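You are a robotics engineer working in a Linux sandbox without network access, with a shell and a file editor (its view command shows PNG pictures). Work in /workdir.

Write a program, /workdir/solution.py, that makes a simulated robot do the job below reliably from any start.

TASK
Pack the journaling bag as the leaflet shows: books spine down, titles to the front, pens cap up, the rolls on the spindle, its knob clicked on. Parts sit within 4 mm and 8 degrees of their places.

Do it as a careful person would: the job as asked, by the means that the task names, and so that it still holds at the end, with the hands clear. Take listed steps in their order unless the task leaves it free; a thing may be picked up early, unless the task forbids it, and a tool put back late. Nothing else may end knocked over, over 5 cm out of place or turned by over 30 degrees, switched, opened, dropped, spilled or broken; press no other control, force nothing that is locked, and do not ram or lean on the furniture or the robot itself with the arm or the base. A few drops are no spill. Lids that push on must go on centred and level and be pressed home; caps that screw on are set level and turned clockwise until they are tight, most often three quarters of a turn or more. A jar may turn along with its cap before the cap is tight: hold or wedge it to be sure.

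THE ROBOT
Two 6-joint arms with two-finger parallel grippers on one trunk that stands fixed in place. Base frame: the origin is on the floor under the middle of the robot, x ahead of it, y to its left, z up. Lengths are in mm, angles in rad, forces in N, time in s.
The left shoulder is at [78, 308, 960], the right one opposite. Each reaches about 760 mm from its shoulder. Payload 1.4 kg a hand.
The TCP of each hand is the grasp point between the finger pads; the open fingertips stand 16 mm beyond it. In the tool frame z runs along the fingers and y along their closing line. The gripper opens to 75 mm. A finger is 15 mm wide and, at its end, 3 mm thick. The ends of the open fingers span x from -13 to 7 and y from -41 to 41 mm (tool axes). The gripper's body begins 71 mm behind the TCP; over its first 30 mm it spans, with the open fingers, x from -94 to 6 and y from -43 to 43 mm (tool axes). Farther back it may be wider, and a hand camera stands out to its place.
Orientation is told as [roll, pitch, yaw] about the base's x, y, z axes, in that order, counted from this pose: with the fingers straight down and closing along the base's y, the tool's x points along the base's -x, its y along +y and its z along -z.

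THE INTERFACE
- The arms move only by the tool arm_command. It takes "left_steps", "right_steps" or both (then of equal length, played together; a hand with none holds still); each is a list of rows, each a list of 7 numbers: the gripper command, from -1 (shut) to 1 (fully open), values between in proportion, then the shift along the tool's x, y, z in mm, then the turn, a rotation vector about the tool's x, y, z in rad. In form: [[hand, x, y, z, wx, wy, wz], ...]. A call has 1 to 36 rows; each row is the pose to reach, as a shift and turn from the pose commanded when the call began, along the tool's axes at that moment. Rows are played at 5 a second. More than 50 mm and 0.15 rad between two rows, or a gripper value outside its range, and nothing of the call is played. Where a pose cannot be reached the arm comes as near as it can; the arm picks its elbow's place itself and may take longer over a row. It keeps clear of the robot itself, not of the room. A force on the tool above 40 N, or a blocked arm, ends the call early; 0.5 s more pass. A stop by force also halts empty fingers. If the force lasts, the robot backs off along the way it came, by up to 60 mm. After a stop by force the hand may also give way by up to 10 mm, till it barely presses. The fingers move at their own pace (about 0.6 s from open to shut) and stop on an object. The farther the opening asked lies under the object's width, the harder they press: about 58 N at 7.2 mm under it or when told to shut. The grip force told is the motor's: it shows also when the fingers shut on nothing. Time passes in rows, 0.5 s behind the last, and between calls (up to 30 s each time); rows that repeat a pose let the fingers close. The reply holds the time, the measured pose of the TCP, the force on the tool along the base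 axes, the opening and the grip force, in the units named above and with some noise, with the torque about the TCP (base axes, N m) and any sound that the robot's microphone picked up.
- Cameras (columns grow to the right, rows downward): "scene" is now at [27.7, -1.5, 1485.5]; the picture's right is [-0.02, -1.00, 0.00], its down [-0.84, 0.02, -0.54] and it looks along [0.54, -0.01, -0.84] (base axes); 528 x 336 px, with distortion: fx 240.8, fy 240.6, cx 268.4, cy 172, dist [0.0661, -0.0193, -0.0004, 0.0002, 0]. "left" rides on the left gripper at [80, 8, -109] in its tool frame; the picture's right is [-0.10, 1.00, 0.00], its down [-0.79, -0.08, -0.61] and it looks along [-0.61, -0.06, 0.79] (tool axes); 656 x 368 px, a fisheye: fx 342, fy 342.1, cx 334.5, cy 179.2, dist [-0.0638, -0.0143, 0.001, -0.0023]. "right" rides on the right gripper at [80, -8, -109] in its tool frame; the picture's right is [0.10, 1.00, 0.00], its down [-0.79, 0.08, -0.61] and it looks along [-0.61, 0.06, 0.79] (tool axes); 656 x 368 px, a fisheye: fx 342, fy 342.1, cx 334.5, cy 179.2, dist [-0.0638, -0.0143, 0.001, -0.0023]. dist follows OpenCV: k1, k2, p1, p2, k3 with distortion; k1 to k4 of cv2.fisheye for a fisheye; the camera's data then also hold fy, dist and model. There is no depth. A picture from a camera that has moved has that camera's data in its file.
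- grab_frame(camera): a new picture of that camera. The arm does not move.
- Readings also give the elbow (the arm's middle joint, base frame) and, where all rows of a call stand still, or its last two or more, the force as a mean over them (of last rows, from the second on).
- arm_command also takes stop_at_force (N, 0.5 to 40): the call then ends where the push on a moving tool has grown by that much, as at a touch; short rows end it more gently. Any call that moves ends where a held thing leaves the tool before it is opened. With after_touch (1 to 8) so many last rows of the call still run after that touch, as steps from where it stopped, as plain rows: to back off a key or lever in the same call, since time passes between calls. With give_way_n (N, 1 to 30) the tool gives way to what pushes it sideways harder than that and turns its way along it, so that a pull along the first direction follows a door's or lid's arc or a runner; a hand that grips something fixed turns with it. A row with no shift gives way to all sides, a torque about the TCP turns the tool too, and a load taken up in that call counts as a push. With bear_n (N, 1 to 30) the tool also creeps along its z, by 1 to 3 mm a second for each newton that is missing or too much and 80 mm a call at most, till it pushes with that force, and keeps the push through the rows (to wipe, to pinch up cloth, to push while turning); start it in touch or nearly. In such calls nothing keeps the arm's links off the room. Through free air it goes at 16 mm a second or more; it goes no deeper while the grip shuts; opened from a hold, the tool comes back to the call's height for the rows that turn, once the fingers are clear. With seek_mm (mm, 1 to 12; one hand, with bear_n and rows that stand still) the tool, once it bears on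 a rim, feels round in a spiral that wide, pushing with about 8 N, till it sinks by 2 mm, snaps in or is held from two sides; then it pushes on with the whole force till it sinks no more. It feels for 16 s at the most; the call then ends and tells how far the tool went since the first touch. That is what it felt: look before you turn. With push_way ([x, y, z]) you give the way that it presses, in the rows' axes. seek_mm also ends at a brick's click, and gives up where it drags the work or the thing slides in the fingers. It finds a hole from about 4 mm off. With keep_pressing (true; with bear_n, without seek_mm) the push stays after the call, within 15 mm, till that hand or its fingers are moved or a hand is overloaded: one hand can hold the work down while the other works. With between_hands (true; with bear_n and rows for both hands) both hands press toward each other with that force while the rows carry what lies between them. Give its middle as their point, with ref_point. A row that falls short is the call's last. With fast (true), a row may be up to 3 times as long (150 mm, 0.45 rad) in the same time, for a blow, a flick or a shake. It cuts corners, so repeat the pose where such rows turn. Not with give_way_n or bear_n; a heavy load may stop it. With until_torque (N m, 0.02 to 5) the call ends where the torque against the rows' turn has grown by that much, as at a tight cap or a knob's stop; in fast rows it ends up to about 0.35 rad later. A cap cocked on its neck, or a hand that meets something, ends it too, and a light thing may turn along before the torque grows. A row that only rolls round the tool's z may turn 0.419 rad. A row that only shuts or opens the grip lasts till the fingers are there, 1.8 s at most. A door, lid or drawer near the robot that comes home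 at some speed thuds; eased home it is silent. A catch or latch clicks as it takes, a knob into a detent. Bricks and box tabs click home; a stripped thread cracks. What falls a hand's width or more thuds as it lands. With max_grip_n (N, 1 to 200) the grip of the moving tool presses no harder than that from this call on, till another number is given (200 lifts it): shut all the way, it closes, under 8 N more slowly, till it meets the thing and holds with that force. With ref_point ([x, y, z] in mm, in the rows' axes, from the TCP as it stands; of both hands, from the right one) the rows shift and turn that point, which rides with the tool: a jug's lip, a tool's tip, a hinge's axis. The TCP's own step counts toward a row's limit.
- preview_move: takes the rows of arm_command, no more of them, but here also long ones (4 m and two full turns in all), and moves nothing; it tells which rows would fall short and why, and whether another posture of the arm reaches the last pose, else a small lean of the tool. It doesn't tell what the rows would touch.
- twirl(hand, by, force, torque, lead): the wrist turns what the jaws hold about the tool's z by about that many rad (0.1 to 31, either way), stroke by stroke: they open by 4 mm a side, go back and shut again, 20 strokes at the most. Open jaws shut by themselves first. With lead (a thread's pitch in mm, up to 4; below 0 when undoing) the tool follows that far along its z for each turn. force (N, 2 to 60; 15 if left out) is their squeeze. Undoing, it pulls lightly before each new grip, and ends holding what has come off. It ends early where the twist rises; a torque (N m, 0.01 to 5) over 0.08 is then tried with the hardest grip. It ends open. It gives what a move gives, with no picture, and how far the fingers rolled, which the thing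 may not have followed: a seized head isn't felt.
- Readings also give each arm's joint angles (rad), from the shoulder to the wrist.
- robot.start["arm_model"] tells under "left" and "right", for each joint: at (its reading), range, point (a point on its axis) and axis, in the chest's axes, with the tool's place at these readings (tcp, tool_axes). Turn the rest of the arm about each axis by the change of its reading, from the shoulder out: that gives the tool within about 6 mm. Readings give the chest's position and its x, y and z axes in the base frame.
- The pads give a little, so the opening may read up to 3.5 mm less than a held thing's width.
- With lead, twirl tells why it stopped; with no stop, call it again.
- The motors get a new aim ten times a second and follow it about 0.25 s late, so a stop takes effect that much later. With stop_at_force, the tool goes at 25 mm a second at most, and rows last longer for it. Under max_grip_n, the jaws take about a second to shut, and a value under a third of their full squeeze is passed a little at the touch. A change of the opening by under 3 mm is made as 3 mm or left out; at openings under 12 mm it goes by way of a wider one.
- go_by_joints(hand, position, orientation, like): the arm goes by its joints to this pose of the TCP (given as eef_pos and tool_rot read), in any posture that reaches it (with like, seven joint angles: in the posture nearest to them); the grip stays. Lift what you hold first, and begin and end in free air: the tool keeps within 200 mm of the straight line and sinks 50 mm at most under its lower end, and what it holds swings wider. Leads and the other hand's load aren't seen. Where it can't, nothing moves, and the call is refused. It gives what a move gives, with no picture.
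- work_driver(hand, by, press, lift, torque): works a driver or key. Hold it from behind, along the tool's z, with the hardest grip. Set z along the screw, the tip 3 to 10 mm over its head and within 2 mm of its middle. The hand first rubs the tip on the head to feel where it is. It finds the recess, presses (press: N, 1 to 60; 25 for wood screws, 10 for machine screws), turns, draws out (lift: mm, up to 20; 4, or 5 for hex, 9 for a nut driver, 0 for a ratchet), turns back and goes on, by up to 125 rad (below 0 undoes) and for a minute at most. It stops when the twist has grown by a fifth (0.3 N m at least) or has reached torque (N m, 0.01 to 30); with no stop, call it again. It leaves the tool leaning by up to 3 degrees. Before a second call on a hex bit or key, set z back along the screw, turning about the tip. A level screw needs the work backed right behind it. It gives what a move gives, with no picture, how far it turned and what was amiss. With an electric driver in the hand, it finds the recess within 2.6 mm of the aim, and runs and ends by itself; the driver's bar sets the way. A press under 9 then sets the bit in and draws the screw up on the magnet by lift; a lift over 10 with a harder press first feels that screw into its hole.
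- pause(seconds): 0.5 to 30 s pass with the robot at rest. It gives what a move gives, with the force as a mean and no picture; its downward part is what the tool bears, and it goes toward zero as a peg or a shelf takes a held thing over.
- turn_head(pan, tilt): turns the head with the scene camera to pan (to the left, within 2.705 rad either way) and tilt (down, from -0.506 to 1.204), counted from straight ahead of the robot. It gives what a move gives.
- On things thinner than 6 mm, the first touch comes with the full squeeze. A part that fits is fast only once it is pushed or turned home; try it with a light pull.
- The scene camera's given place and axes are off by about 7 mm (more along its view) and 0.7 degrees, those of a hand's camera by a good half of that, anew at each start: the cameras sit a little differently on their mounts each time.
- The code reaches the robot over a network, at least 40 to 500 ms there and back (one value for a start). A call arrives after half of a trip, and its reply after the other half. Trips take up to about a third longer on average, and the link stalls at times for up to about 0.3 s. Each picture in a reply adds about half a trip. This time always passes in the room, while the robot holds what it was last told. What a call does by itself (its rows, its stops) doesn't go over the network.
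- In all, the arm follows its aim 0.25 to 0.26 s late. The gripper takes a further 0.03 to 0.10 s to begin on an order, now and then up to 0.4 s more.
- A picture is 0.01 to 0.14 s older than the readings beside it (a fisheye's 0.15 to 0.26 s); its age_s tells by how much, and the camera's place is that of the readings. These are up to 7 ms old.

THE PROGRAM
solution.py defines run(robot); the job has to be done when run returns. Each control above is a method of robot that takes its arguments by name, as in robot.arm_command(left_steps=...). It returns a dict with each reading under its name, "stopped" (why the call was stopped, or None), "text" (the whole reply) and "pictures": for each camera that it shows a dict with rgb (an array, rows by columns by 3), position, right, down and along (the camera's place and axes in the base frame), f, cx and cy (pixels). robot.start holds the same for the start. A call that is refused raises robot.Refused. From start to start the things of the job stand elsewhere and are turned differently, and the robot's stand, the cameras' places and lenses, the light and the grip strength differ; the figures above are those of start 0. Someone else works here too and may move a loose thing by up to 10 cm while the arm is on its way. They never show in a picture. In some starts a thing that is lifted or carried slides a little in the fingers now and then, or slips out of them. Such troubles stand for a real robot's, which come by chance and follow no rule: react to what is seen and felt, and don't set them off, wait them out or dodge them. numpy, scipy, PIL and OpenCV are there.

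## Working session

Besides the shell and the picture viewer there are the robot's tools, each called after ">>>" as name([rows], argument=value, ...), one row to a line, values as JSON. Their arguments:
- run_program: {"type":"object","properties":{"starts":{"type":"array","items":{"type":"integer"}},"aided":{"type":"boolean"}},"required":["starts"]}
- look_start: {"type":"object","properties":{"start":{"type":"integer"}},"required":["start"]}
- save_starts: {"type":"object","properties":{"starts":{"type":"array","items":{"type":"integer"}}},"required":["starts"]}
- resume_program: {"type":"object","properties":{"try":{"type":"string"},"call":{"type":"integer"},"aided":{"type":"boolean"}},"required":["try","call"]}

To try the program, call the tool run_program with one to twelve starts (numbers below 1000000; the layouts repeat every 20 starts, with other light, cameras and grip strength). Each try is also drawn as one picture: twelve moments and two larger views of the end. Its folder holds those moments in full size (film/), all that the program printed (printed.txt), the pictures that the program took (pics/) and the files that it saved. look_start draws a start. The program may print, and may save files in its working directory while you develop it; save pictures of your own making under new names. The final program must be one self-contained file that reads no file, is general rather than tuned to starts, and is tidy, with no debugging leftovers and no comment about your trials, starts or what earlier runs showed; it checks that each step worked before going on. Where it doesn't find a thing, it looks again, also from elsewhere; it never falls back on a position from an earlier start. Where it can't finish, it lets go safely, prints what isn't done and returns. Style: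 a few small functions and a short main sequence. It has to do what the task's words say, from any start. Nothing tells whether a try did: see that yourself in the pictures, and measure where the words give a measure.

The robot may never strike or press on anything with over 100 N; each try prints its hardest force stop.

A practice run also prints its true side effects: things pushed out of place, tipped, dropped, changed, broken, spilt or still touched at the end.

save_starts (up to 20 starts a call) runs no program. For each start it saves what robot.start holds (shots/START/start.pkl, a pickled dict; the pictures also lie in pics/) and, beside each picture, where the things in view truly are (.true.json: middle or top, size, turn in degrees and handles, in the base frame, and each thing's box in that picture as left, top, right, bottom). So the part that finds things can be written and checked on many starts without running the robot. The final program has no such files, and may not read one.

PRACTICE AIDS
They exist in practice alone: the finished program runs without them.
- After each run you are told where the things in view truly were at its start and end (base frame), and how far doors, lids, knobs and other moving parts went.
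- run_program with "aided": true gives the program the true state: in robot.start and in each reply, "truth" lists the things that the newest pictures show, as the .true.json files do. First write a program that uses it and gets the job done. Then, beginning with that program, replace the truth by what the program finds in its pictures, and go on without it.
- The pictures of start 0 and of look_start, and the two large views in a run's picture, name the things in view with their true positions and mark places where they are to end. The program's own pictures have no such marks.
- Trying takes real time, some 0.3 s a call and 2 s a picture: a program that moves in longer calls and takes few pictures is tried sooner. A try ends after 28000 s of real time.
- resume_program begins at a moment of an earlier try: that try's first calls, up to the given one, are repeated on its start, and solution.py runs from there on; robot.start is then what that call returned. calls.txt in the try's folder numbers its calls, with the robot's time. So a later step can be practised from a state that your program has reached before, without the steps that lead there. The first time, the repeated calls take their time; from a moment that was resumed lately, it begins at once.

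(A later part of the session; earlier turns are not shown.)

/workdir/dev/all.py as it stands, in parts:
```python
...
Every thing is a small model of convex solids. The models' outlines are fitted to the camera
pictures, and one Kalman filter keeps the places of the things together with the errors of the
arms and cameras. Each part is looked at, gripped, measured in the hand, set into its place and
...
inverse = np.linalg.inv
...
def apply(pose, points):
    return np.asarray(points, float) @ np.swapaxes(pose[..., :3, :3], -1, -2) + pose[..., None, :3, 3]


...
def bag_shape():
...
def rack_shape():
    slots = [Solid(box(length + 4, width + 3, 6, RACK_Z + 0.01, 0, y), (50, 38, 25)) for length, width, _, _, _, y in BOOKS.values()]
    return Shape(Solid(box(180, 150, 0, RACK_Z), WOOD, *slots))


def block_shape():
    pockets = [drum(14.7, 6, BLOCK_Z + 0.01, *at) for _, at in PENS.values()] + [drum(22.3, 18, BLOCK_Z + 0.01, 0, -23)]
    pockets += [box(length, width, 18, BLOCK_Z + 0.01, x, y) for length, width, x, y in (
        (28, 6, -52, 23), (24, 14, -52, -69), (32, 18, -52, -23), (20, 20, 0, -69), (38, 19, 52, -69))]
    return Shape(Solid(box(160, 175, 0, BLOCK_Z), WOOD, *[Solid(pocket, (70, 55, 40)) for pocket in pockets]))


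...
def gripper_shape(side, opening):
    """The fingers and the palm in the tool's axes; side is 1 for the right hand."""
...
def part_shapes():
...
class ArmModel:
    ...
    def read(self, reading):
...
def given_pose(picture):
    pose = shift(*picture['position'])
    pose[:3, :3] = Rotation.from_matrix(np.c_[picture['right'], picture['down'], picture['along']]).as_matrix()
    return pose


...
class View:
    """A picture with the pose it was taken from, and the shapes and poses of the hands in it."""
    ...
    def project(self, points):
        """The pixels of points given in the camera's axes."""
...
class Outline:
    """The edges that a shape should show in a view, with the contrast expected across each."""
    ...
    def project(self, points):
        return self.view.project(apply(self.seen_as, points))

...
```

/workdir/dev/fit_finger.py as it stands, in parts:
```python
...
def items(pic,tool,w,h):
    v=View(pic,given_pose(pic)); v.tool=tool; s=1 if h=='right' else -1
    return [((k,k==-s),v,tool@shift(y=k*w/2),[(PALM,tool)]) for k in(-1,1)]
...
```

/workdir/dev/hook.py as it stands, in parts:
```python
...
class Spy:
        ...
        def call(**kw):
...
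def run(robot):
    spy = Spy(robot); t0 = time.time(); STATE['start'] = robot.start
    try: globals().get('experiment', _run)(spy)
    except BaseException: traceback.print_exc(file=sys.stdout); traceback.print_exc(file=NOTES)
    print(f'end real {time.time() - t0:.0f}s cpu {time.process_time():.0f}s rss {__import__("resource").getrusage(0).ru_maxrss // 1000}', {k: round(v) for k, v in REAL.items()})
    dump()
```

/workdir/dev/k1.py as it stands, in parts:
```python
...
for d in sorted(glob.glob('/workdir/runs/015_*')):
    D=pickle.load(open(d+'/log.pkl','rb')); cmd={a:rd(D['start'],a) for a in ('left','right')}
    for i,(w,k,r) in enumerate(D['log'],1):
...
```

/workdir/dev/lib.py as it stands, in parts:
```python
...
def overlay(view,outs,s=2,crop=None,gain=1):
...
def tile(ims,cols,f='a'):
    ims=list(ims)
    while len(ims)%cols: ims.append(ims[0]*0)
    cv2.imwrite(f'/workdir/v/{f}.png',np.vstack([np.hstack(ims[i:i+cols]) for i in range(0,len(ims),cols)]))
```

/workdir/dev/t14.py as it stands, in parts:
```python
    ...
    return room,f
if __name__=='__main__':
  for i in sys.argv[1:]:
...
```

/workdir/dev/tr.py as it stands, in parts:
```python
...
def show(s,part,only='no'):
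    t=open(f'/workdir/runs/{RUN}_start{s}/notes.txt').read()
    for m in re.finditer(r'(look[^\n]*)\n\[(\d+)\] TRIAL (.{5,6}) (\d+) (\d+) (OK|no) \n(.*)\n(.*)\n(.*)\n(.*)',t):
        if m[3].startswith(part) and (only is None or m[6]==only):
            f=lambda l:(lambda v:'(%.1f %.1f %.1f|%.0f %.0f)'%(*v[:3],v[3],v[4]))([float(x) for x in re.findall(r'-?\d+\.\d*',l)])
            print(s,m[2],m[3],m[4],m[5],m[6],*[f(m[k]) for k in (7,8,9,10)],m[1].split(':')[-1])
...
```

>>> run_program(starts=[33,36,37,38,40,43])

```text
start 33: the program ran to its end; ended at 294 s after 90 calls; force stops 0; side effects: kit diary is still touched; picture: runs/016_start33/film.png
truly, at the start (base frame, mm): journaling bag middle [465.0, -49.0, 805.0], turned -97.0 degrees; ticket album middle [353.0, 205.0, 796.0], turned -88.0 degrees; pocket diary middle [391.0, 207.0, 802.0], turned -88.0 degrees; sketchbook middle [429.0, 208.0, 808.0], turned -88.0 degrees; travel journal middle [467.0, 209.0, 816.0], turned -88.0 degrees; felt pen middle [453.0, -322.0, 823.0], turned -87.0 degrees; felt pen middle [496.0, -267.0, 823.0], turned -87.0 degrees; felt pen middle [411.0, -377.0, 823.0], turned -87.0 degrees; felt pen middle [499.0, -319.0, 823.0], turned -87.0 degrees; felt pen middle [456.0, -374.0, 823.0], turned -87.0 degrees; short ruler middle [454.0, -270.0, 831.0], turned -87.0 degrees; paste stick middle [407.0, -325.0, 810.0], turned -87.0 degrees; sleeved eraser middle [358.0, -276.0, 798.0], turned -87.0 degrees; correction roller middle [291.0, -153.0, 786.0], turned -30.0 degrees; peg stamp middle [295.0, -6.0, 780.0], turned -155.0 degrees; small ink pad middle [293.0, -314.0, 777.0], turned 65.0 degrees
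truly, at the end (base frame, mm): journaling bag middle [465.0, -49.0, 805.0], turned -97.0 degrees; ticket album middle [471.0, -3.0, 805.0], turned -97.0 degrees; pocket diary middle [389.0, 207.0, 899.0], turned -89.0 degrees; sketchbook middle [429.0, 208.0, 808.0], turned -88.0 degrees; travel journal middle [467.0, 209.0, 816.0], turned -88.0 degrees; felt pen middle [453.0, -322.0, 823.0], turned -87.0 degrees; felt pen middle [496.0, -267.0, 823.0], turned -87.0 degrees; felt pen middle [411.0, -377.0, 823.0], turned -87.0 degrees; felt pen middle [499.0, -319.0, 823.0], turned -87.0 degrees; felt pen middle [456.0, -374.0, 823.0], turned -87.0 degrees; short ruler middle [454.0, -270.0, 831.0], turned -87.0 degrees; paste stick middle [407.0, -325.0, 810.0], turned -87.0 degrees; sleeved eraser middle [358.0, -276.0, 798.0], turned -87.0 degrees; correction roller middle [291.0, -153.0, 786.0], turned -30.0 degrees; peg stamp middle [295.0, -6.0, 780.0], turned -155.0 degrees; small ink pad middle [293.0, -314.0, 777.0], turned 65.0 degrees
Trying again: the pocket diary is not where it was.
Traceback (most recent call last):
  File "solution.py", line 1749, in run
    try: globals().get('experiment', _run)(spy)
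         ~~~~~~~~~~~~~~~~~~~~~~~~~~~~~~~~~^^^^^
  File "solution.py", line 1759, in experiment
    if not pack(room, part):
           ~~~~^^^^^^^^^^^^
  File "solution.py", line 1700, in new
    r = old(*a, **k)
  File "solution.py", line 1658, in pack
    put(room, part.carrier, target)
    ~~~^^^^^^^^^^^^^^^^^^^^^^^^^^^^
  File "solution.py", line 1610, in put
    insertion = Insertion(room, arm, place)
  File "solution.py", line 1700, in new
    r = old(*a, **k)
  File "solution.py", line 1533, in __init__
    self.room, self.arm, self.part, self.carrier = room, arm, arm.held, room.things[place.carrier]
                                                                                    ^^^^^^^^^^^^^
AttributeError: 'NoneType' object has no attribute 'carrier'
end real 577s cpu 83s rss 336 {'arm_command': 323, 'turn_head': 2, 'grab_frame': 90}

start 36: the program ran to its end; ended at 668 s after 267 calls; force stops 0; side effects: kit knob is still touched; picture: runs/016_start36/film.png
truly, at the start (base frame, mm): journaling bag middle [356.0, -4.0, 805.0], turned -90.0 degrees; ticket album middle [356.0, 248.0, 796.0], turned -86.0 degrees; pocket diary middle [394.0, 250.0, 802.0], turned -86.0 degrees; sketchbook middle [432.0, 253.0, 808.0], turned -86.0 degrees; travel journal middle [470.0, 255.0, 816.0], turned -86.0 degrees; felt pen middle [373.0, -245.0, 823.0], turned -90.0 degrees; felt pen middle [419.0, -193.0, 823.0], turned -90.0 degrees; felt pen middle [327.0, -297.0, 823.0], turned -90.0 degrees; felt pen middle [419.0, -245.0, 823.0], turned -90.0 degrees; felt pen middle [373.0, -297.0, 823.0], turned -90.0 degrees; short ruler middle [377.0, -193.0, 831.0], turned -90.0 degrees; paste stick middle [327.0, -245.0, 810.0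], turned -90.0 degrees; sleeved eraser middle [281.0, -193.0, 798.0], turned -90.0 degrees; correction roller middle [515.0, 3.0, 786.0], turned 12.0 degrees; peg stamp middle [457.0, -178.0, 780.0], turned -176.0 degrees; small ink pad middle [248.0, -359.0, 777.0], turned 35.0 degrees
truly, at the end (base frame, mm): journaling bag middle [356.0, -4.0, 805.0], turned -90.0 degrees; ticket album middle [356.0, 40.0, 805.0], turned -90.0 degrees; pocket diary middle [374.0, 41.0, 811.0], turned -90.0 degrees; sketchbook middle [392.0, 41.0, 817.0], turned -90.0 degrees; travel journal middle [414.0, 43.0, 825.0], turned -90.0 degrees; felt pen middle [373.0, -245.0, 823.0], turned -90.0 degrees; felt pen middle [419.0, -193.0, 823.0], turned -90.0 degrees; felt pen middle [327.0, -297.0, 823.0], turned -90.0 degrees; felt pen middle [419.0, -245.0, 823.0], turned -90.0 degrees; felt pen middle [373.0, -297.0, 823.0], turned -90.0 degrees; short ruler middle [377.0, -193.0, 831.0], turned -90.0 degrees; paste stick middle [327.0, -245.0, 810.0], turned -90.0 degrees; sleeved eraser middle [281.0, -193.0, 798.0], turned -90.0 degrees; correction roller middle [515.0, 3.0, 786.0], turned 12.0 degrees; peg stamp middle [457.0, -178.0, 780.0], turned -176.0 degrees; small ink pad middle [248.0, -359.0, 777.0], turned 35.0 degrees
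Trying again: the cream roll is not where it was.
Trying again: the cream roll is not where it was.
Trying again: the cream roll is not where it was.
Trying again: the cream roll is not where it was.
Trying again: the knob is not where it was.
Traceback (most recent call last):
  File "solution.py", line 1749, in run
    try: globals().get('experiment', _run)(spy)
         ~~~~~~~~~~~~~~~~~~~~~~~~~~~~~~~~~^^^^^
  File "solution.py", line 1759, in experiment
    if not pack(room, part):
           ~~~~^^^^^^^^^^^^
  File "solution.py", line 1700, in new
    r = old(*a, **k)
  File "solution.py", line 1658, in pack
    put(room, part.carrier, target)
    ~~~^^^^^^^^^^^^^^^^^^^^^^^^^^^^
  File "solution.py", line 1610, in put
    insertion = Insertion(room, arm, place)
  File "solution.py", line 1700, in new
    r = old(*a, **k)
  File "solution.py", line 1533, in __init__
    self.room, self.arm, self.part, self.carrier = room, arm, arm.held, room.things[place.carrier]
                                                                                    ^^^^^^^^^^^^^
AttributeError: 'NoneType' object has no attribute 'carrier'
end real 1301s cpu 107s rss 353 {'arm_command': 895, 'turn_head': 2, 'grab_frame': 249}

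start 37: the program ran to its end; ended at 644 s after 253 calls; force stops 0; side effects: none; picture: runs/016_start37/film.png
truly, at the start (base frame, mm): journaling bag middle [397.0, 5.0, 805.0], turned -98.0 degrees; ticket album middle [352.0, 256.0, 796.0], turned -74.0 degrees; pocket diary middle [388.0, 266.0, 802.0], turned -74.0 degrees; sketchbook middle [425.0, 277.0, 808.0], turned -74.0 degrees; travel journal middle [461.0, 287.0, 816.0], turned -74.0 degrees; felt pen middle [348.0, -237.0, 823.0], turned -90.0 degrees; felt pen middle [393.0, -185.0, 823.0], turned -90.0 degrees; felt pen middle [302.0, -289.0, 823.0], turned -90.0 degrees; felt pen middle [394.0, -237.0, 823.0], turned -90.0 degrees; felt pen middle [348.0, -289.0, 823.0], turned -90.0 degrees; short ruler middle [351.0, -185.0, 831.0], turned -90.0 degrees; paste stick middle [302.0, -237.0, 810.0], turned -90.0 degrees; sleeved eraser middle [255.0, -186.0, 798.0], turned -90.0 degrees; correction roller middle [401.0, -337.0, 786.0], turned -59.0 degrees; peg stamp middle [464.0, -244.0, 780.0], turned 99.0 degrees; small ink pad middle [369.0, -351.0, 777.0], turned 87.0 degrees
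truly, at the end (base frame, mm): journaling bag middle [397.0, 5.0, 805.0], turned -98.0 degrees; ticket album middle [404.0, 48.0, 805.0], turned -98.0 degrees; pocket diary middle [421.0, 48.0, 811.0], turned -98.0 degrees; sketchbook middle [441.0, 46.0, 817.0], turned -98.0 degrees; travel journal middle [461.0, 43.0, 825.0], turned -98.0 degrees; felt pen middle [348.0, -237.0, 823.0], turned -90.0 degrees; felt pen middle [393.0, -185.0, 823.0], turned -90.0 degrees; felt pen middle [302.0, -289.0, 823.0], turned -90.0 degrees; felt pen middle [394.0, -237.0, 823.0], turned -90.0 degrees; felt pen middle [348.0, -289.0, 823.0], turned -90.0 degrees; short ruler middle [351.0, -185.0, 831.0], turned -90.0 degrees; paste stick middle [302.0, -237.0, 810.0], turned -90.0 degrees; sleeved eraser middle [255.0, -186.0, 798.0], turned -90.0 degrees; correction roller middle [401.0, -337.0, 786.0], turned -59.0 degrees; peg stamp middle [464.0, -244.0, 780.0], turned 99.0 degrees; small ink pad middle [369.0, -351.0, 777.0], turned 87.0 degrees
Traceback (most recent call last):
  File "solution.py", line 1749, in run
    try: globals().get('experiment', _run)(spy)
         ~~~~~~~~~~~~~~~~~~~~~~~~~~~~~~~~~^^^^^
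  File "solution.py", line 1759, in experiment
    if not pack(room, part):
           ~~~~^^^^^^^^^^^^
  File "solution.py", line 1700, in new
    r = old(*a, **k)
  File "solution.py", line 1651, in pack
    room.find_again(part)
    ~~~~~~~~~~~~~~~^^^^^^
  File "solution.py", line 1385, in find_again
    self.sweep(self.surroundings(centres, reach), views, most)
    ~~~~~~~~~~^^^^^^^^^^^^^^^^^^^^^^^^^^^^^^^^^^^^^^^^^^^^^^^^
  File "solution.py", line 1311, in sweep
    urge = nearness @ np.maximum(need, 0) / nearness.sum(1).max()
                                            ~~~~~~~~~~~~~~~~~~~^^
ValueError: zero-size array to reduction operation maximum which has no identity
end real 1230s cpu 98s rss 332 {'arm_command': 830, 'turn_head': 2, 'grab_frame': 240}

start 38: the program ran to its end; ended at 591 s after 217 calls; force stops 0; side effects: none; picture: runs/016_start38/film.png
truly, at the start (base frame, mm): journaling bag middle [488.0, -56.0, 805.0], turned -90.0 degrees; ticket album middle [427.0, 219.0, 796.0], turned -100.0 degrees; pocket diary middle [465.0, 212.0, 802.0], turned -100.0 degrees; sketchbook middle [502.0, 206.0, 808.0], turned -100.0 degrees; travel journal middle [540.0, 199.0, 816.0], turned -100.0 degrees; felt pen middle [490.0, -295.0, 823.0], turned -90.0 degrees; felt pen middle [536.0, -243.0, 823.0], turned -90.0 degrees; felt pen middle [444.0, -347.0, 823.0], turned -90.0 degrees; felt pen middle [536.0, -295.0, 823.0], turned -90.0 degrees; felt pen middle [490.0, -347.0, 823.0], turned -90.0 degrees; short ruler middle [494.0, -243.0, 831.0], turned -90.0 degrees; paste stick middle [444.0, -295.0, 810.0], turned -90.0 degrees; sleeved eraser middle [398.0, -243.0, 798.0], turned -90.0 degrees; correction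 roller middle [375.0, -41.0, 786.0], turned 66.0 degrees; peg stamp middle [389.0, -413.0, 780.0], turned -150.0 degrees; small ink pad middle [332.0, -276.0, 777.0], turned -72.0 degrees
truly, at the end (base frame, mm): journaling bag middle [488.0, -58.0, 805.0], turned -90.0 degrees; ticket album middle [488.0, -14.0, 805.0], turned -90.0 degrees; pocket diary middle [506.0, -11.0, 811.0], turned -90.0 degrees; sketchbook middle [557.0, 187.0, 819.0], turned -131.0 degrees; travel journal middle [547.0, -12.0, 825.0], turned -90.0 degrees; felt pen middle [490.0, -295.0, 823.0], turned -90.0 degrees; felt pen middle [536.0, -243.0, 823.0], turned -90.0 degrees; felt pen middle [444.0, -347.0, 823.0], turned -90.0 degrees; felt pen middle [536.0, -295.0, 823.0], turned -90.0 degrees; felt pen middle [490.0, -347.0, 823.0], turned -90.0 degrees; short ruler middle [494.0, -243.0, 831.0], turned -90.0 degrees; paste stick middle [444.0, -295.0, 810.0], turned -90.0 degrees; sleeved eraser middle [398.0, -243.0, 798.0], turned -90.0 degrees; correction roller middle [375.0, -41.0, 786.0], turned 66.0 degrees; peg stamp middle [389.0, -413.0, 780.0], turned -150.0 degrees; small ink pad middle [332.0, -276.0, 777.0], turned -72.0 degrees
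Trying again: the sketchbook is not where it was.
Trying again: the sketchbook is not where it was.
Trying again: the sketchbook is not where it was.
Trying again: the sketchbook is not where it was.
Trying again: the left arm is held up.
Trying again: the left arm is held up.
Trying again: the black roll is not where it was.
Trying again: the left arm is held up.
Trying again: the black roll is not where it was.
Trying again: the black roll is not where it was.
Traceback (most recent call last):
  File "solution.py", line 1749, in run
    try: globals().get('experiment', _run)(spy)
         ~~~~~~~~~~~~~~~~~~~~~~~~~~~~~~~~~^^^^^
  File "solution.py", line 1759, in experiment
    if not pack(room, part):
           ~~~~^^^^^^^^^^^^
  File "solution.py", line 1700, in new
    r = old(*a, **k)
  File "solution.py", line 1651, in pack
    room.find_again(part)
    ~~~~~~~~~~~~~~~^^^^^^
  File "solution.py", line 1385, in find_again
    self.sweep(self.surroundings(centres, reach), views, most)
    ~~~~~~~~~~^^^^^^^^^^^^^^^^^^^^^^^^^^^^^^^^^^^^^^^^^^^^^^^^
  File "solution.py", line 1311, in sweep
    urge = nearness @ np.maximum(need, 0) / nearness.sum(1).max()
                                            ~~~~~~~~~~~~~~~~~~~^^
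ValueError: zero-size array to reduction operation maximum which has no identity
end real 1077s cpu 109s rss 354 {'arm_command': 708, 'turn_head': 1, 'grab_frame': 197}

start 40: the program ran to its end; ended at 849 s after 321 calls; force stops 0; side effects: none; picture: runs/016_start40/film.png
truly, at the start (base frame, mm): journaling bag middle [530.0, -145.0, 805.0], turned -90.0 degrees; ticket album middle [462.0, 110.0, 796.0], turned -95.0 degrees; pocket diary middle [499.0, 106.0, 802.0], turned -95.0 degrees; sketchbook middle [537.0, 103.0, 808.0], turned -95.0 degrees; travel journal middle [575.0, 100.0, 816.0], turned -95.0 degrees; felt pen middle [509.0, -382.0, 823.0], turned -92.0 degrees; felt pen middle [557.0, -331.0, 823.0], turned -92.0 degrees; felt pen middle [462.0, -432.0, 823.0], turned -92.0 degrees; felt pen middle [555.0, -383.0, 823.0], turned -92.0 degrees; felt pen middle [508.0, -434.0, 823.0], turned -92.0 degrees; short ruler middle [515.0, -330.0, 831.0], turned -92.0 degrees; paste stick middle [463.0, -380.0, 810.0], turned -92.0 degrees; sleeved eraser middle [419.0, -327.0, 798.0], turned -92.0 degrees; correction roller middle [397.0, -137.0, 786.0], turned 100.0 degrees; peg stamp middle [615.0, -437.0, 780.0], turned 148.0 degrees; small ink pad middle [502.0, -504.0, 777.0], turned 123.0 degrees
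truly, at the end (base frame, mm): journaling bag middle [536.0, -206.0, 805.0], turned -89.0 degrees; ticket album middle [534.0, -163.0, 805.0], turned -89.0 degrees; pocket diary middle [458.0, 15.0, 802.0], turned -90.0 degrees; sketchbook middle [573.0, -161.0, 817.0], turned -89.0 degrees; travel journal middle [593.0, -158.0, 825.0], turned -89.0 degrees; felt pen middle [521.0, -421.0, 823.0], turned -89.0 degrees; felt pen middle [566.0, -368.0, 823.0], turned -89.0 degrees; felt pen middle [476.0, -474.0, 823.0], turned -90.0 degrees; felt pen middle [567.0, -420.0, 823.0], turned -89.0 degrees; felt pen middle [522.0, -473.0, 823.0], turned -90.0 degrees; short ruler middle [524.0, -370.0, 831.0], turned -89.0 degrees; paste stick middle [475.0, -422.0, 810.0], turned -89.0 degrees; sleeved eraser middle [428.0, -372.0, 798.0], turned -89.0 degrees; correction roller middle [397.0, -137.0, 786.0], turned 100.0 degrees; peg stamp middle [615.0, -437.0, 780.0], turned 148.0 degrees; small ink pad middle [504.0, -522.0, 777.0], turned 117.0 degrees
Trying again: the right arm was stopped.
Trying again: the ticket album is not to be seen.
Trying again: the pocket diary is not where it was.
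Trying again: the pocket diary is not where it was.
Trying again: the pocket diary is not where it was.
Trying again: the pocket diary is not where it was.
Trying again: the bag is not where it was.
Trying again: the bag is not where it was.
Trying again: the left arm is held up.
Trying again: the left arm is held up.
Trying again: the left arm is held up.
Trying again: the left arm is held up.
Trying again: the left arm is held up.
Trying again: the left arm is held up.
Trying again: the right arm is held up.
Trying again: the left arm is held up.
Trying again: the left arm is held up.
Trying again: the left arm is held up.
Trying again: the left arm is held up.
Traceback (most recent call last):
  File "solution.py", line 1749, in run
    try: globals().get('experiment', _run)(spy)
         ~~~~~~~~~~~~~~~~~~~~~~~~~~~~~~~~~^^^^^
  File "solution.py", line 1759, in experiment
    if not pack(room, part):
           ~~~~^^^^^^^^^^^^
  File "solution.py", line 1700, in new
    r = old(*a, **k)
  File "solution.py", line 1651, in pack
    room.find_again(part)
    ~~~~~~~~~~~~~~~^^^^^^
  File "solution.py", line 1385, in find_again
    self.sweep(self.surroundings(centres, reach), views, most)
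    ~~~~~~~~~~^^^^^^^^^^^^^^^^^^^^^^^^^^^^^^^^^^^^^^^^^^^^^^^^
  File "solution.py", line 1311, in sweep
    urge = nearness @ np.maximum(need, 0) / nearness.sum(1).max()
                                            ~~~~~~~~~~~~~~~~~~~^^
ValueError: zero-size array to reduction operation maximum which has no identity
end real 1552s cpu 155s rss 376 {'arm_command': 1070, 'turn_head': 6, 'grab_frame': 265}

start 43: the program ran to its end; ended at 685 s after 272 calls; force stops 0; side effects: none; picture: runs/016_start43/film.png
truly, at the start (base frame, mm): journaling bag middle [380.0, 5.0, 805.0], turned -90.0 degrees; ticket album middle [365.0, 275.0, 796.0], turned -99.0 degrees; pocket diary middle [402.0, 269.0, 802.0], turned -99.0 degrees; sketchbook middle [440.0, 263.0, 808.0], turned -99.0 degrees; travel journal middle [477.0, 257.0, 816.0], turned -99.0 degrees; felt pen middle [403.0, -233.0, 823.0], turned -86.0 degrees; felt pen middle [445.0, -178.0, 823.0], turned -86.0 degrees; felt pen middle [360.0, -288.0, 823.0], turned -86.0 degrees; felt pen middle [448.0, -230.0, 823.0], turned -86.0 degrees; felt pen middle [406.0, -285.0, 823.0], turned -86.0 degrees; short ruler middle [403.0, -181.0, 831.0], turned -86.0 degrees; paste stick middle [357.0, -236.0, 810.0], turned -86.0 degrees; sleeved eraser middle [307.0, -187.0, 798.0], turned -86.0 degrees; correction roller middle [231.0, -92.0, 786.0], turned 128.0 degrees; peg stamp middle [486.0, -40.0, 780.0], turned 25.0 degrees; small ink pad middle [400.0, -360.0, 777.0], turned -98.0 degrees
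truly, at the end (base frame, mm): journaling bag middle [380.0, 5.0, 805.0], turned -90.0 degrees; ticket album middle [381.0, 50.0, 805.0], turned -90.0 degrees; pocket diary middle [397.0, 49.0, 811.0], turned -90.0 degrees; sketchbook middle [416.0, 51.0, 817.0], turned -90.0 degrees; travel journal middle [439.0, 50.0, 825.0], turned -90.0 degrees; felt pen middle [403.0, -233.0, 823.0], turned -86.0 degrees; felt pen middle [445.0, -178.0, 823.0], turned -86.0 degrees; felt pen middle [360.0, -288.0, 823.0], turned -86.0 degrees; felt pen middle [448.0, -230.0, 823.0], turned -86.0 degrees; felt pen middle [406.0, -285.0, 823.0], turned -86.0 degrees; short ruler middle [403.0, -181.0, 831.0], turned -86.0 degrees; paste stick middle [357.0, -236.0, 810.0], turned -86.0 degrees; sleeved eraser middle [307.0, -187.0, 798.0], turned -86.0 degrees; correction roller middle [231.0, -92.0, 786.0], turned 128.0 degrees; peg stamp middle [486.0, -40.0, 780.0], turned 25.0 degrees; small ink pad middle [400.0, -360.0, 777.0], turned -98.0 degrees
Traceback (most recent call last):
  File "solution.py", line 1749, in run
    try: globals().get('experiment', _run)(spy)
         ~~~~~~~~~~~~~~~~~~~~~~~~~~~~~~~~~^^^^^
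  File "solution.py", line 1759, in experiment
    if not pack(room, part):
           ~~~~^^^^^^^^^^^^
  File "solution.py", line 1700, in new
    r = old(*a, **k)
  File "solution.py", line 1651, in pack
    room.find_again(part)
    ~~~~~~~~~~~~~~~^^^^^^
  File "solution.py", line 1385, in find_again
    self.sweep(self.surroundings(centres, reach), views, most)
    ~~~~~~~~~~^^^^^^^^^^^^^^^^^^^^^^^^^^^^^^^^^^^^^^^^^^^^^^^^
  File "solution.py", line 1311, in sweep
    urge = nearness @ np.maximum(need, 0) / nearness.sum(1).max()
                                            ~~~~~~~~~~~~~~~~~~~^^
ValueError: zero-size array to reduction operation maximum which has no identity
end real 1258s cpu 90s rss 332 {'arm_command': 896, 'turn_head': 2, 'grab_frame': 253}
```

```bash
cd /workdir/runs; sed -i 's/traceback.print_exc(file=sys.stdout); traceback.print_exc(file=NOTES)/print("CRASH"); traceback.print_exc(file=NOTES)/' ../dev/hook.py; grep -h -E "found|MISSING" 016_start*/notes.txt | grep -E "roll |knob" | cut -c1-50 | paste - - - - | head -12; sed -n '/===== teal/,$p' 016_start36/notes.txt | grep -v "^ " | cut -c1-170 | sed 's/  */ /g' | head -120
```

```text
[60] found teal roll [477.2 368.7] -5.0	[60] found cream roll [306.7 371.4] 5.0	[60] found black roll [409.4 442.2] 28.0	[60] MISSING knob [0. 0.] 0.0
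[55] found teal roll [465.9 435.4] 11.0	[55] found cream roll [308.1 420.9] -31.0	[55] found black roll [382.7 462.9] 0.0	[55] found knob [268.1 528.5] -2.0
[68] found teal roll [425.6 467.3] -4.0	[68] found cream roll [248.1 375.9] -2.0	[68] found black roll [352.  489.5] -18.0	[68] MISSING knob [0. 0.] 0.0
[61] found teal roll [465.1 364. ] 2.0	[61] found cream roll [369.1 370.8] -0.0	[61] found black roll [549.6 480.9] 7.0	[61] MISSING knob [0. 0.] 0.0
[198] found black roll [550.5 479. ] -21.0	[211] found black roll [550.5 479.1] 1.0	[55] found teal roll [560.6 238.5] 12.0	[55] found cream roll [416.5 231.5] -0.0
[55] found black roll [530.1 363.6] 2.0	[55] MISSING knob [0. 0.] 0.0	[51] found teal roll [297.  319.5] 2.0	[51] found cream roll [298.1 411.2] -1.0
[51] found black roll [431.4 478.6] -1.0	[51] MISSING knob [0. 0.] 0.0		
[194] ===== teal roll
[194] PLAN teal roll left 1.4 w41 [-2.1 0. 18.7] [ 0.3 -0. -1. ] bag [85. 32.]
[196] look l rack:0.49/807/1.3 teal r:0.78/688/0.8
[198] look l rack:0.49/660/2.6 teal r:0.71/710/0.5 black :0.56/376/7.4
[201] look l rack:0.49/700/0.5 teal r:0.68/682/1.2 black :0.60/212/0.5
[201] taken 40.6 [ 1.8 -0. 0.8 -0. -0.1 0. ]
[201] insertion cost 1.0 gap 5
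[203] look l bag:0.53/1231/1.2 block:0.50/559/0.5 teal r:0.49/694/0.1 correc:0.47>0.64/76/2.3 ink pa:0.64/142/2.8
[204] move [-0. 0. 9. 1.] [ 1. -1.] [0. 0.] xyz [ 1.4 -2. 15.4] deg [-0.1 -0.7 -0. ] F [ 1.7 -2.2 0. ]
[205] look l bag:0.56/1296/1.3 block:0.50/499/0.4 teal r:0.52/672/0.2 ink pa:0.61/140/0.4
[206] move [-0. 0. -7. 1.] [ 1. -1.] [0. 0.] xyz [-0.5 0.8 -8.2] deg [-0.2 0.1 0.2] F [-0.2 -0.9 1. ]
[207] look l bag:0.51/1433/1.2 block:0.53/394/0.8 teal r:0.55/717/0.4 peg st:0.67/121/0.2 ink pa:0.61/142/0.4
[208] move [ 0. 0. -14. 0.] [ 0. -1.5] [0. 0.] xyz [ 0.3 1. -15.2] deg [-0.3 0. 0.1] F [-1.4 0.2 0.7]
[208] ENTER teal roll True
[209] slide -40 [ 0.6 0.9 -38.6] [ 0. -0.3 0.4]
[209] SINK teal roll True xyz [ -0.2 1. -38.6] deg [-0.2 0. 0.1] F [ 0. -0.3 0.4]
[212] look l bag:0.53/1554/0.8 block:0.51/472/0.2 teal r:0.68/415/1.9 peg st:0.65/165/0.5 ink pa:0.63/145/0.3
[212] PACKED teal roll [-1.6 0.2 0.4] [-0.4 0.1]
[212] ===== cream roll
[212] PLAN cream roll left 1.4 w41 [-2. 0.5 18.7] [ 0.2 -0.1 -1. ] bag [85. 32.]
[214] look l bag:0.23>0.26/200/6.1 rack:0.58/830/0.5 cream :0.62/471/6.1 black :0.67/558/1.1
[216] look l bag:0.26>0.32/142/3.2 rack:0.49/321/0.9 cream :0.51/484/0.4 black :0.61/537/0.3 ink pa:0.50/61/2.1
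[219] look l bag:0.27>0.30/200/4.8 rack:0.55/387/0.5 cream :0.38/461/1.5 black :0.64/538/0.2 ink pa:0.51/61/2.1
[219] taken 40.2 [ 2.5 -0. 1. 0.1 0.4 0.3]
[219] insertion cost 0.9 gap 5
[221] look l bag:0.55/1467/0.7 block:0.48/214/0.6 cream :0.28/416/0.6 peg st:0.60/220/0.3
[221] MISHAP the cream roll is not where it was
[222] slide 60 [-0.5 3. 59.7] [-2.2 3.1 -2.3]
[222] insertion cost 0.9 gap 5
[224] look l bag:0.55/1424/0.5 block:0.47/182/0.4 cream :0.27/410/0.6 peg st:0.58/220/0.4
[224] MISHAP the cream roll is not where it was
[225] slide 60 [ 1.9 2.4 60.8] [ 1.6 -2.7 1.1]
[225] insertion cost 0.9 gap 5
[227] look l bag:0.53/1465/1.3 block:0.48/190/0.7 cream :0.30/428/0.8 peg st:0.59/223/0.3
[227] MISHAP the cream roll is not where it was
[228] slide 60 [-3.3 2.1 56.6] [-1.5 1. -1.7]
[228] insertion cost 0.9 gap 5
[230] look l bag:0.54/1457/0.6 block:0.48/187/0.6 cream :0.28/413/0.5 peg st:0.58/222/0.3
[230] MISHAP the cream roll is not where it was
[231] slide 60 [-2.7 1.7 52.9] [ 0.5 -1.8 1.2]
[231] FAILED cream roll [-84.7 -31.9 -52.3] [ -22.1 -164. ]
[232] TEXT heard: thud
[233] ===== black roll
[233] PLAN black roll left 0.8 w41 [-1.8 1. 18.7] [ 0.2 -0.1 -1. ] bag [85. 32.]
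[235] look l bag:0.42/406/2.8 rack:0.48/699/2.7 black :0.69/681/0.8 correc:0.36>0.50/108/5.6
[237] look l bag:0.42/281/3.2 rack:0.44/584/1.1 black :0.56/690/0.6 correc:0.50/74/0.4
[240] look l bag:0.42/331/1.0 rack:0.49/662/2.3 black :0.52/648/0.4 correc:0.54/86/0.6
[240] taken 40.4 [ 3. 0.1 0.1 -0.1 -0.1 -0. ]
[240] insertion cost 0.2 gap 0
[242] look l bag:0.46/1165/1.6 block:0.48/561/1.0 black :0.51/650/0.6 correc:0.31>0.66/76/9.1 ink pa:0.64/140/0.3
[243] move [-0. 0. 9. 1.] [-1. -1.] [0. 0.] xyz [ 0.7 -1.3 11.7] deg [-0.3 -0.3 -0.1] F [ 2.4 -3.2 0.7]
[244] look l bag:0.53/1171/0.8 block:0.52/473/0.4 black :0.51/653/0.2 ink pa:0.63/142/0.3
[245] move [-0. 0. -7. 1.] [-1. -1.] [0. 0.] xyz [ 3.3 -3.4 8.8] deg [-1.4 -1.8 0.1] F [ 0.4 -2.3 5.8]
[246] look l bag:0.52/1221/1.3 block:0.50/481/0.9 black :0.50/649/0.2 ink pa:0.63/145/0.4
[247] move [ 3.4 0. -11. 0. ] [-3.7 3.6] [0. 0.] xyz [ 4.3 -5.7 -0.7] deg [-2.2 -2.2 -0.1] F [-1.6 2.1 1. ]
[248] move [ 0. 0. -14. 0.] [-3.7 3.6] [0. 0.] xyz [ 4.4 -5.6 -1. ] deg [-1.8 -1.6 -0.1] F [-2.8 2.7 1.9]
[248] ENTER black roll False
[249] slide 12 [-0.6 -0.8 15.8] [-1.1 1.2 -0.7]
[250] move [-0. 0. 9. 1.] [1. 1.] [0. 0.] xyz [ 0.8 0.4 13.3] deg [-0.5 -0.2 0.2] F [ 0.8 -0.3 0.6]
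[251] look l bag:0.54/1185/0.8 block:0.49/478/0.7 black :0.48/642/0.1 ink pa:0.64/145/0.2
[252] move [-0. 0. -7. 1.] [1. 1.] [0. 0.] xyz [ 1.3 1.2 -2.4] deg [-0.5 -0.4 0.2] F [ 1.2 -2.5 1. ]
[253] look l bag:0.52/1234/0.3 block:0.53/412/0.1 black :0.50/650/0.1 ink pa:0.64/145/0.2
[254] move [ 1.7 0. -11. 0. ] [-1.5 -1.4] [0. 0.] xyz [ 0.9 0.5 -9.4] deg [-0.1 -0.5 -0. ] F [-1.5 2.5 -0.3]
[255] move [ 0. 0. -14. 0.] [-1.5 -1.4] [0. 0.] xyz [ 1.3 0.7 -13.7] deg [ 0. -0.3 0. ] F [ 0. -0.9 0.1]
[255] ENTER black roll True
[256] slide -20 [ 0.5 0.3 -16.4] [ 0.2 -0.4 3. ]
[256] SINK black roll True xyz [ 0.4 0.4 -16.4] deg [-0.2 -0.2 -0.1] F [ 0.2 -0.4 3. ]
[259] look l bag:0.51/1322/0.8 block:0.50/512/0.9 black :0.67/658/1.6 peg st:0.64/163/0.3 ink pa:0.64/142/0.1
[259] PACKED black roll [-1.5 0.1 0. ] [ 0. -0.]
[259] ===== knob
[259] PLAN knob left 1.1 w16 [ 1. -1.8 25.7] [-0.1 0.2 -1. ] bag [85. 32.]
[261] look l knob:0.48/189/6.3
[263] look l knob:0.46/224/1.2
[266] look l knob:0.31/242/7.2
[266] MISHAP the knob is not where it was
[267] slide 60 [-0.1 -1.4 60.8] [-0.1 0.1 -0.6]
Traceback (most recent call last):
AttributeError: 'NoneType' object has no attribute 'carrier'
```

```bash
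cd /workdir/dev; cat > show.py <<'E'
# show.py run start cols scale call.. [-n] [-c name width]: pictures of a logged run with the fitted outlines
from lib import *
SH={'bag':bag_shape(),'rack':rack_shape(),'block':block_shape()}|part_shapes()
def load(run,start):
    d=f'/workdir/runs/{int(run):03d}_start{start}'; D=pickle.load(open(d+'/log.pkl','rb')); D['dir']=d; return D
def picture(D,call):
    (cam,p),=D['log'][call-1][2]['pictures'].items(); p=dict(p)
    f=f"{D['dir']}/pics/{call:03d}_{cam}.png"
    if not glob.glob(f): f=f"{D['dir']}/pics/{call-sum(e is None for e in D['log']):03d}_{cam}.png"
    p['rgb']=cv2.imread(f)[...,::-1].copy(); return p
def shot(D,call): return [s for s in D['shots'] if s['call']==call][-1]
def view_of(D,call):
    s=shot(D,call); return View(picture(D,call),s['camera'],[(gripper_shape(a,round(w,1)),p) for a,w,p in s['arms']]),{n:(SH[n],p) for n,p in s['poses'].items()}
def outlines(D,call,names=None):
    v,sc=view_of(D,call)
    return v,[Outline(v,*sc[n],[x for k,x in sc.items() if k!=n],2000) for n in names or shot(D,call)['fits'] if n in sc]
def draw(D,c,scale,bare=False,crop=None,gain=1.3):
    try: v,o=outlines(D,c)
    except IndexError: p=picture(D,c); v,o=View(p,given_pose(p),[]),[]
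    if crop:
        n=[k for k in SH if k.startswith(crop[0])][0]; at=v.project(apply(inverse(v.pose)@shot(D,c)['poses'][n],[SH[n].centre]))[0]
        im=np.ascontiguousarray(overlay(v,[] if bare else o,scale,(at,crop[1]),gain))
    else:
        im=overlay(v,[] if bare else o,max(scale,1),gain=gain); im=cv2.resize(np.ascontiguousarray(im),(int(656*scale),int(368*scale)),interpolation=cv2.INTER_AREA)
    cv2.putText(im,str(c),(4,16),0,.55,(0,255,255),1); return im
if __name__=='__main__':
    a=sys.argv[1:]; crop=None
    if '-c' in a: i=a.index('-c'); crop=(a[i+1],int(a[i+2])); a=a[:i]+a[i+3:]
    bare='-n' in a; a=[x for x in a if x!='-n']; D=load(a[0],a[1])
    tile([draw(D,c,float(a[3]),bare,crop) for c in list(map(int,a[4:])) or [s['call'] for s in D['shots']]],int(a[2]))
E
cat > n.sh <<'E'
#!/bin/bash
# n.sh run start from to : notes between two calls
awk -v a=$3 -v b=$4 '{n=substr($1,2)+0} n>=a && n<=b' /workdir/runs/$(printf %03d $1)_start$2/notes.txt | sed 's/  */ /g; s/\[ /[/g; s/ \]/]/g' | cut -c1-${5:-150}
E
chmod +x n.sh; export OMP_NUM_THREADS=1
python - <<'E'
from show import *
D=load(16,36)
tile([draw(D,216,2.5,False,('cream',150)),draw(D,221,2.5,False,('cream',150)),draw(D,263,2.5,False,('knob',150)),draw(D,266,2.5,False,('knob',150)),
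draw(D,216,2.5,True,('cream',150)),draw(D,221,2.5,True,('cream',150)),draw(D,263,2.5,True,('knob',150)),draw(D,266,2.5,True,('knob',150))],4)
E
```

```text
[ WARN:0@0.214] global loadsave.cpp:275 findDecoder imread_('/workdir/runs/016_start36/pics/216_left.png'): can't open/read file: check file path/integrity
Traceback (most recent call last):
  File "<stdin>", line 3, in <module>
  File "/workdir/dev/show.py", line 18, in draw
    try: v,o=outlines(D,c)
             ~~~~~~~~^^^^^
  File "/workdir/dev/show.py", line 15, in outlines
    v,sc=view_of(D,call)
         ~~~~~~~^^^^^^^^
  File "/workdir/dev/show.py", line 13, in view_of
    s=shot(D,call); return View(picture(D,call),s['camera'],[(gripper_shape(a,round(w,1)),p) for a,w,p in s['arms']]),{n:(SH[n],p) for n,p in s['poses'].items()}
                                ~~~~~~~^^^^^^^^
  File "/workdir/dev/show.py", line 10, in picture
    p['rgb']=cv2.imread(f)[...,::-1].copy(); return p
             ~~~~~~~~~~~~~^^^^^^^^^^
TypeError: 'NoneType' object is not subscriptable
```

View /workdir/v/a.png

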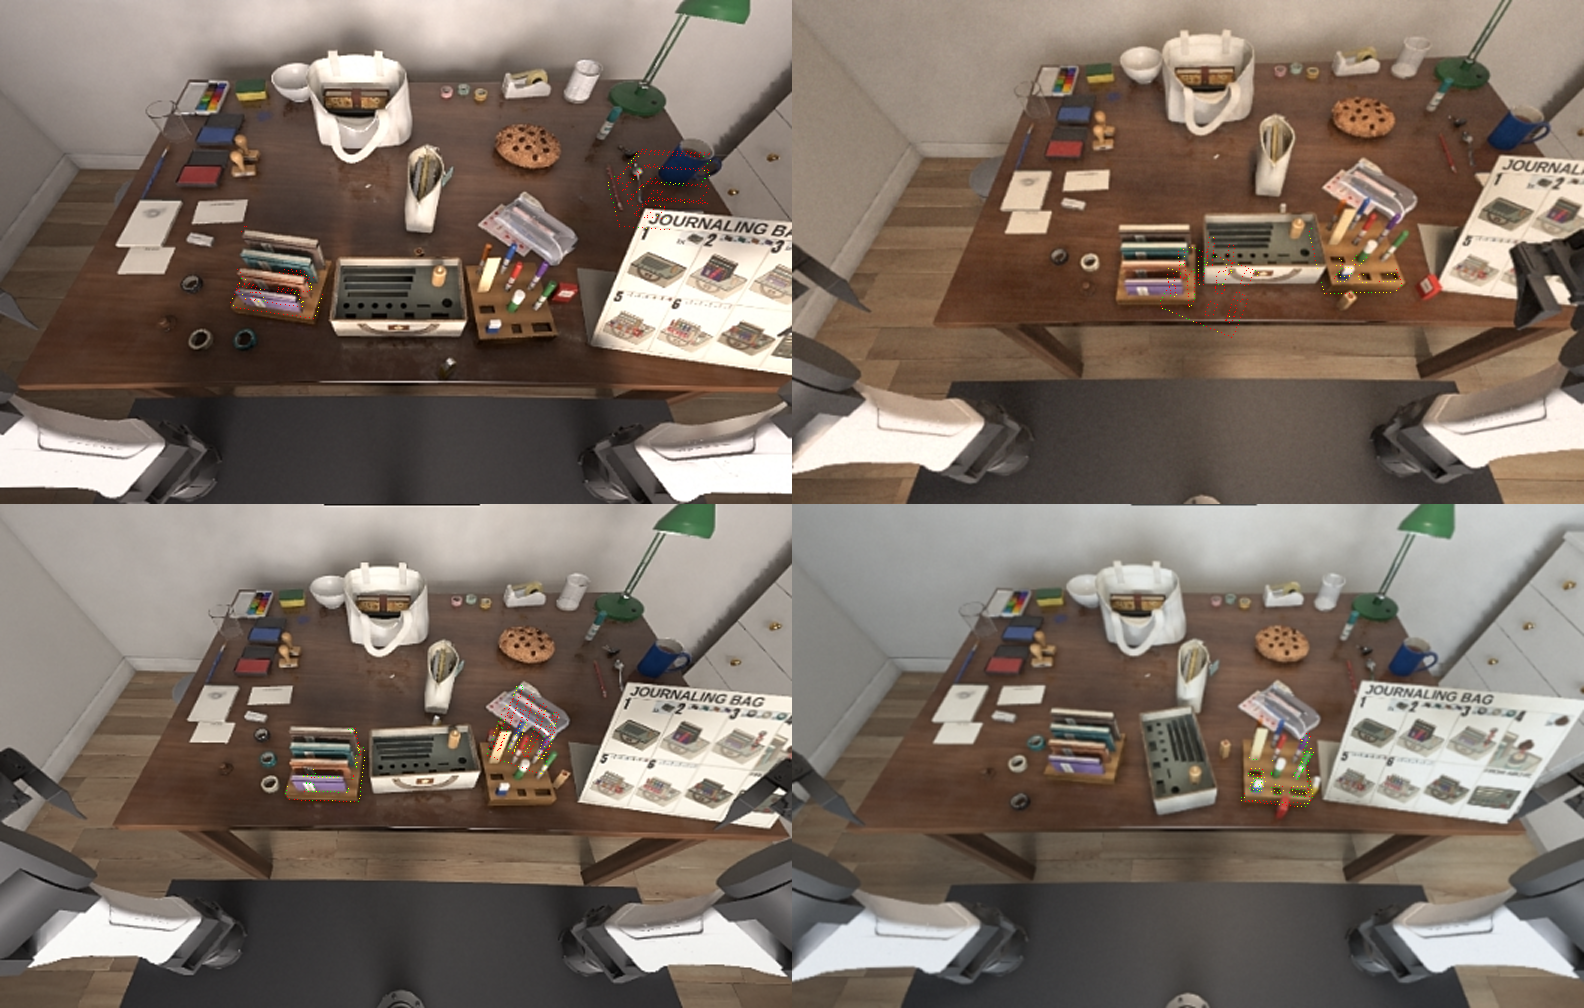

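```bash
cd /workdir/runs; ls 016_start36/pics | grep png | tr '\n' ' ' | cut -c1-1500; echo; for d in 016_*; do echo $d $(ls $d/pics | grep -c png) $(grep -c grab_frame $d/calls.txt); done
```

```text
000_left.png 000_right.png 000_scene.png 005_scene.png 009_left.png 010_left.png 013_left.png 017_left.png 021_left.png 024_left.png 027_left.png 029_left.png 033_left.png 038_left.png 041_left.png 047_right.png 048_right.png 052_right.png 055_right.png 057_right.png 060_right.png 062_right.png 066_right.png 070_right.png 073_right.png 077_left.png 080_left.png 082_left.png 085_left.png 087_left.png 090_left.png 097_left.png 104_left.png 112_left.png 114_left.png 116_left.png 119_left.png 121_left.png 124_left.png 131_left.png 134_left.png 136_left.png 139_left.png 141_left.png 143_left.png 151_left.png 153_left.png 156_left.png 159_left.png 161_left.png 163_left.png 171_left.png 173_left.png 175_left.png 178_left.png 181_left.png 183_left.png 190_left.png 193_left.png 195_left.png 198_left.png 200_left.png 202_left.png 211_left.png 213_left.png 215_left.png 218_left.png 221_left.png 223_left.png 225_left.png 230_left.png 232_left.png 235_left.png 238_left.png 240_left.png 242_left.png 244_left.png 250_left.png 252_left.png 254_left.png 257_left.png 259_left.png 262_left.png 266_left.png 269_left.png 274_left.png 276_left.png 279_left.png 282_left.png 284_left.png 286_left.png 291_left.png 293_left.png 299_left.png 302_left.png 304_left.png 307_left.png 

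016_start33 38 35
016_start36 97 94
016_start37 95 92
016_start38 83 80
016_start40 113 110
016_start43 98 95
```

```bash
cd /workdir/dev; export OMP_NUM_THREADS=1; python - <<'E'
s=open('show.py').read()
a=s.index("    f=f\"{D['dir']}"); b=s.index("    p['rgb']=cv2.imread")
s=s[:a]+"""    files=sorted([f for f in glob.glob(D['dir']+'/pics/*.png') if '/000_' not in f],key=lambda f:int(f.split('/')[-1].split('_')[0]))
    f=files[sum(e is not None and e[0]=='grab_frame' for e in D['log'][:call])-1]; assert cam in f.split('/')[-1]
"""+s[b:]
open('show.py','w').write(s)
E
rm ../v/a.png; python - <<'E'
from show import *
D=load(16,36)
tile([draw(D,216,2.5,False,('cream',150)),draw(D,221,2.5,False,('cream',150)),draw(D,263,2.5,False,('knob',150)),draw(D,266,2.5,False,('knob',150)),
draw(D,216,2.5,True,('cream',150)),draw(D,221,2.5,True,('cream',150)),draw(D,263,2.5,True,('knob',150)),draw(D,266,2.5,True,('knob',150))],4)
E
```

```text
(no output)
```

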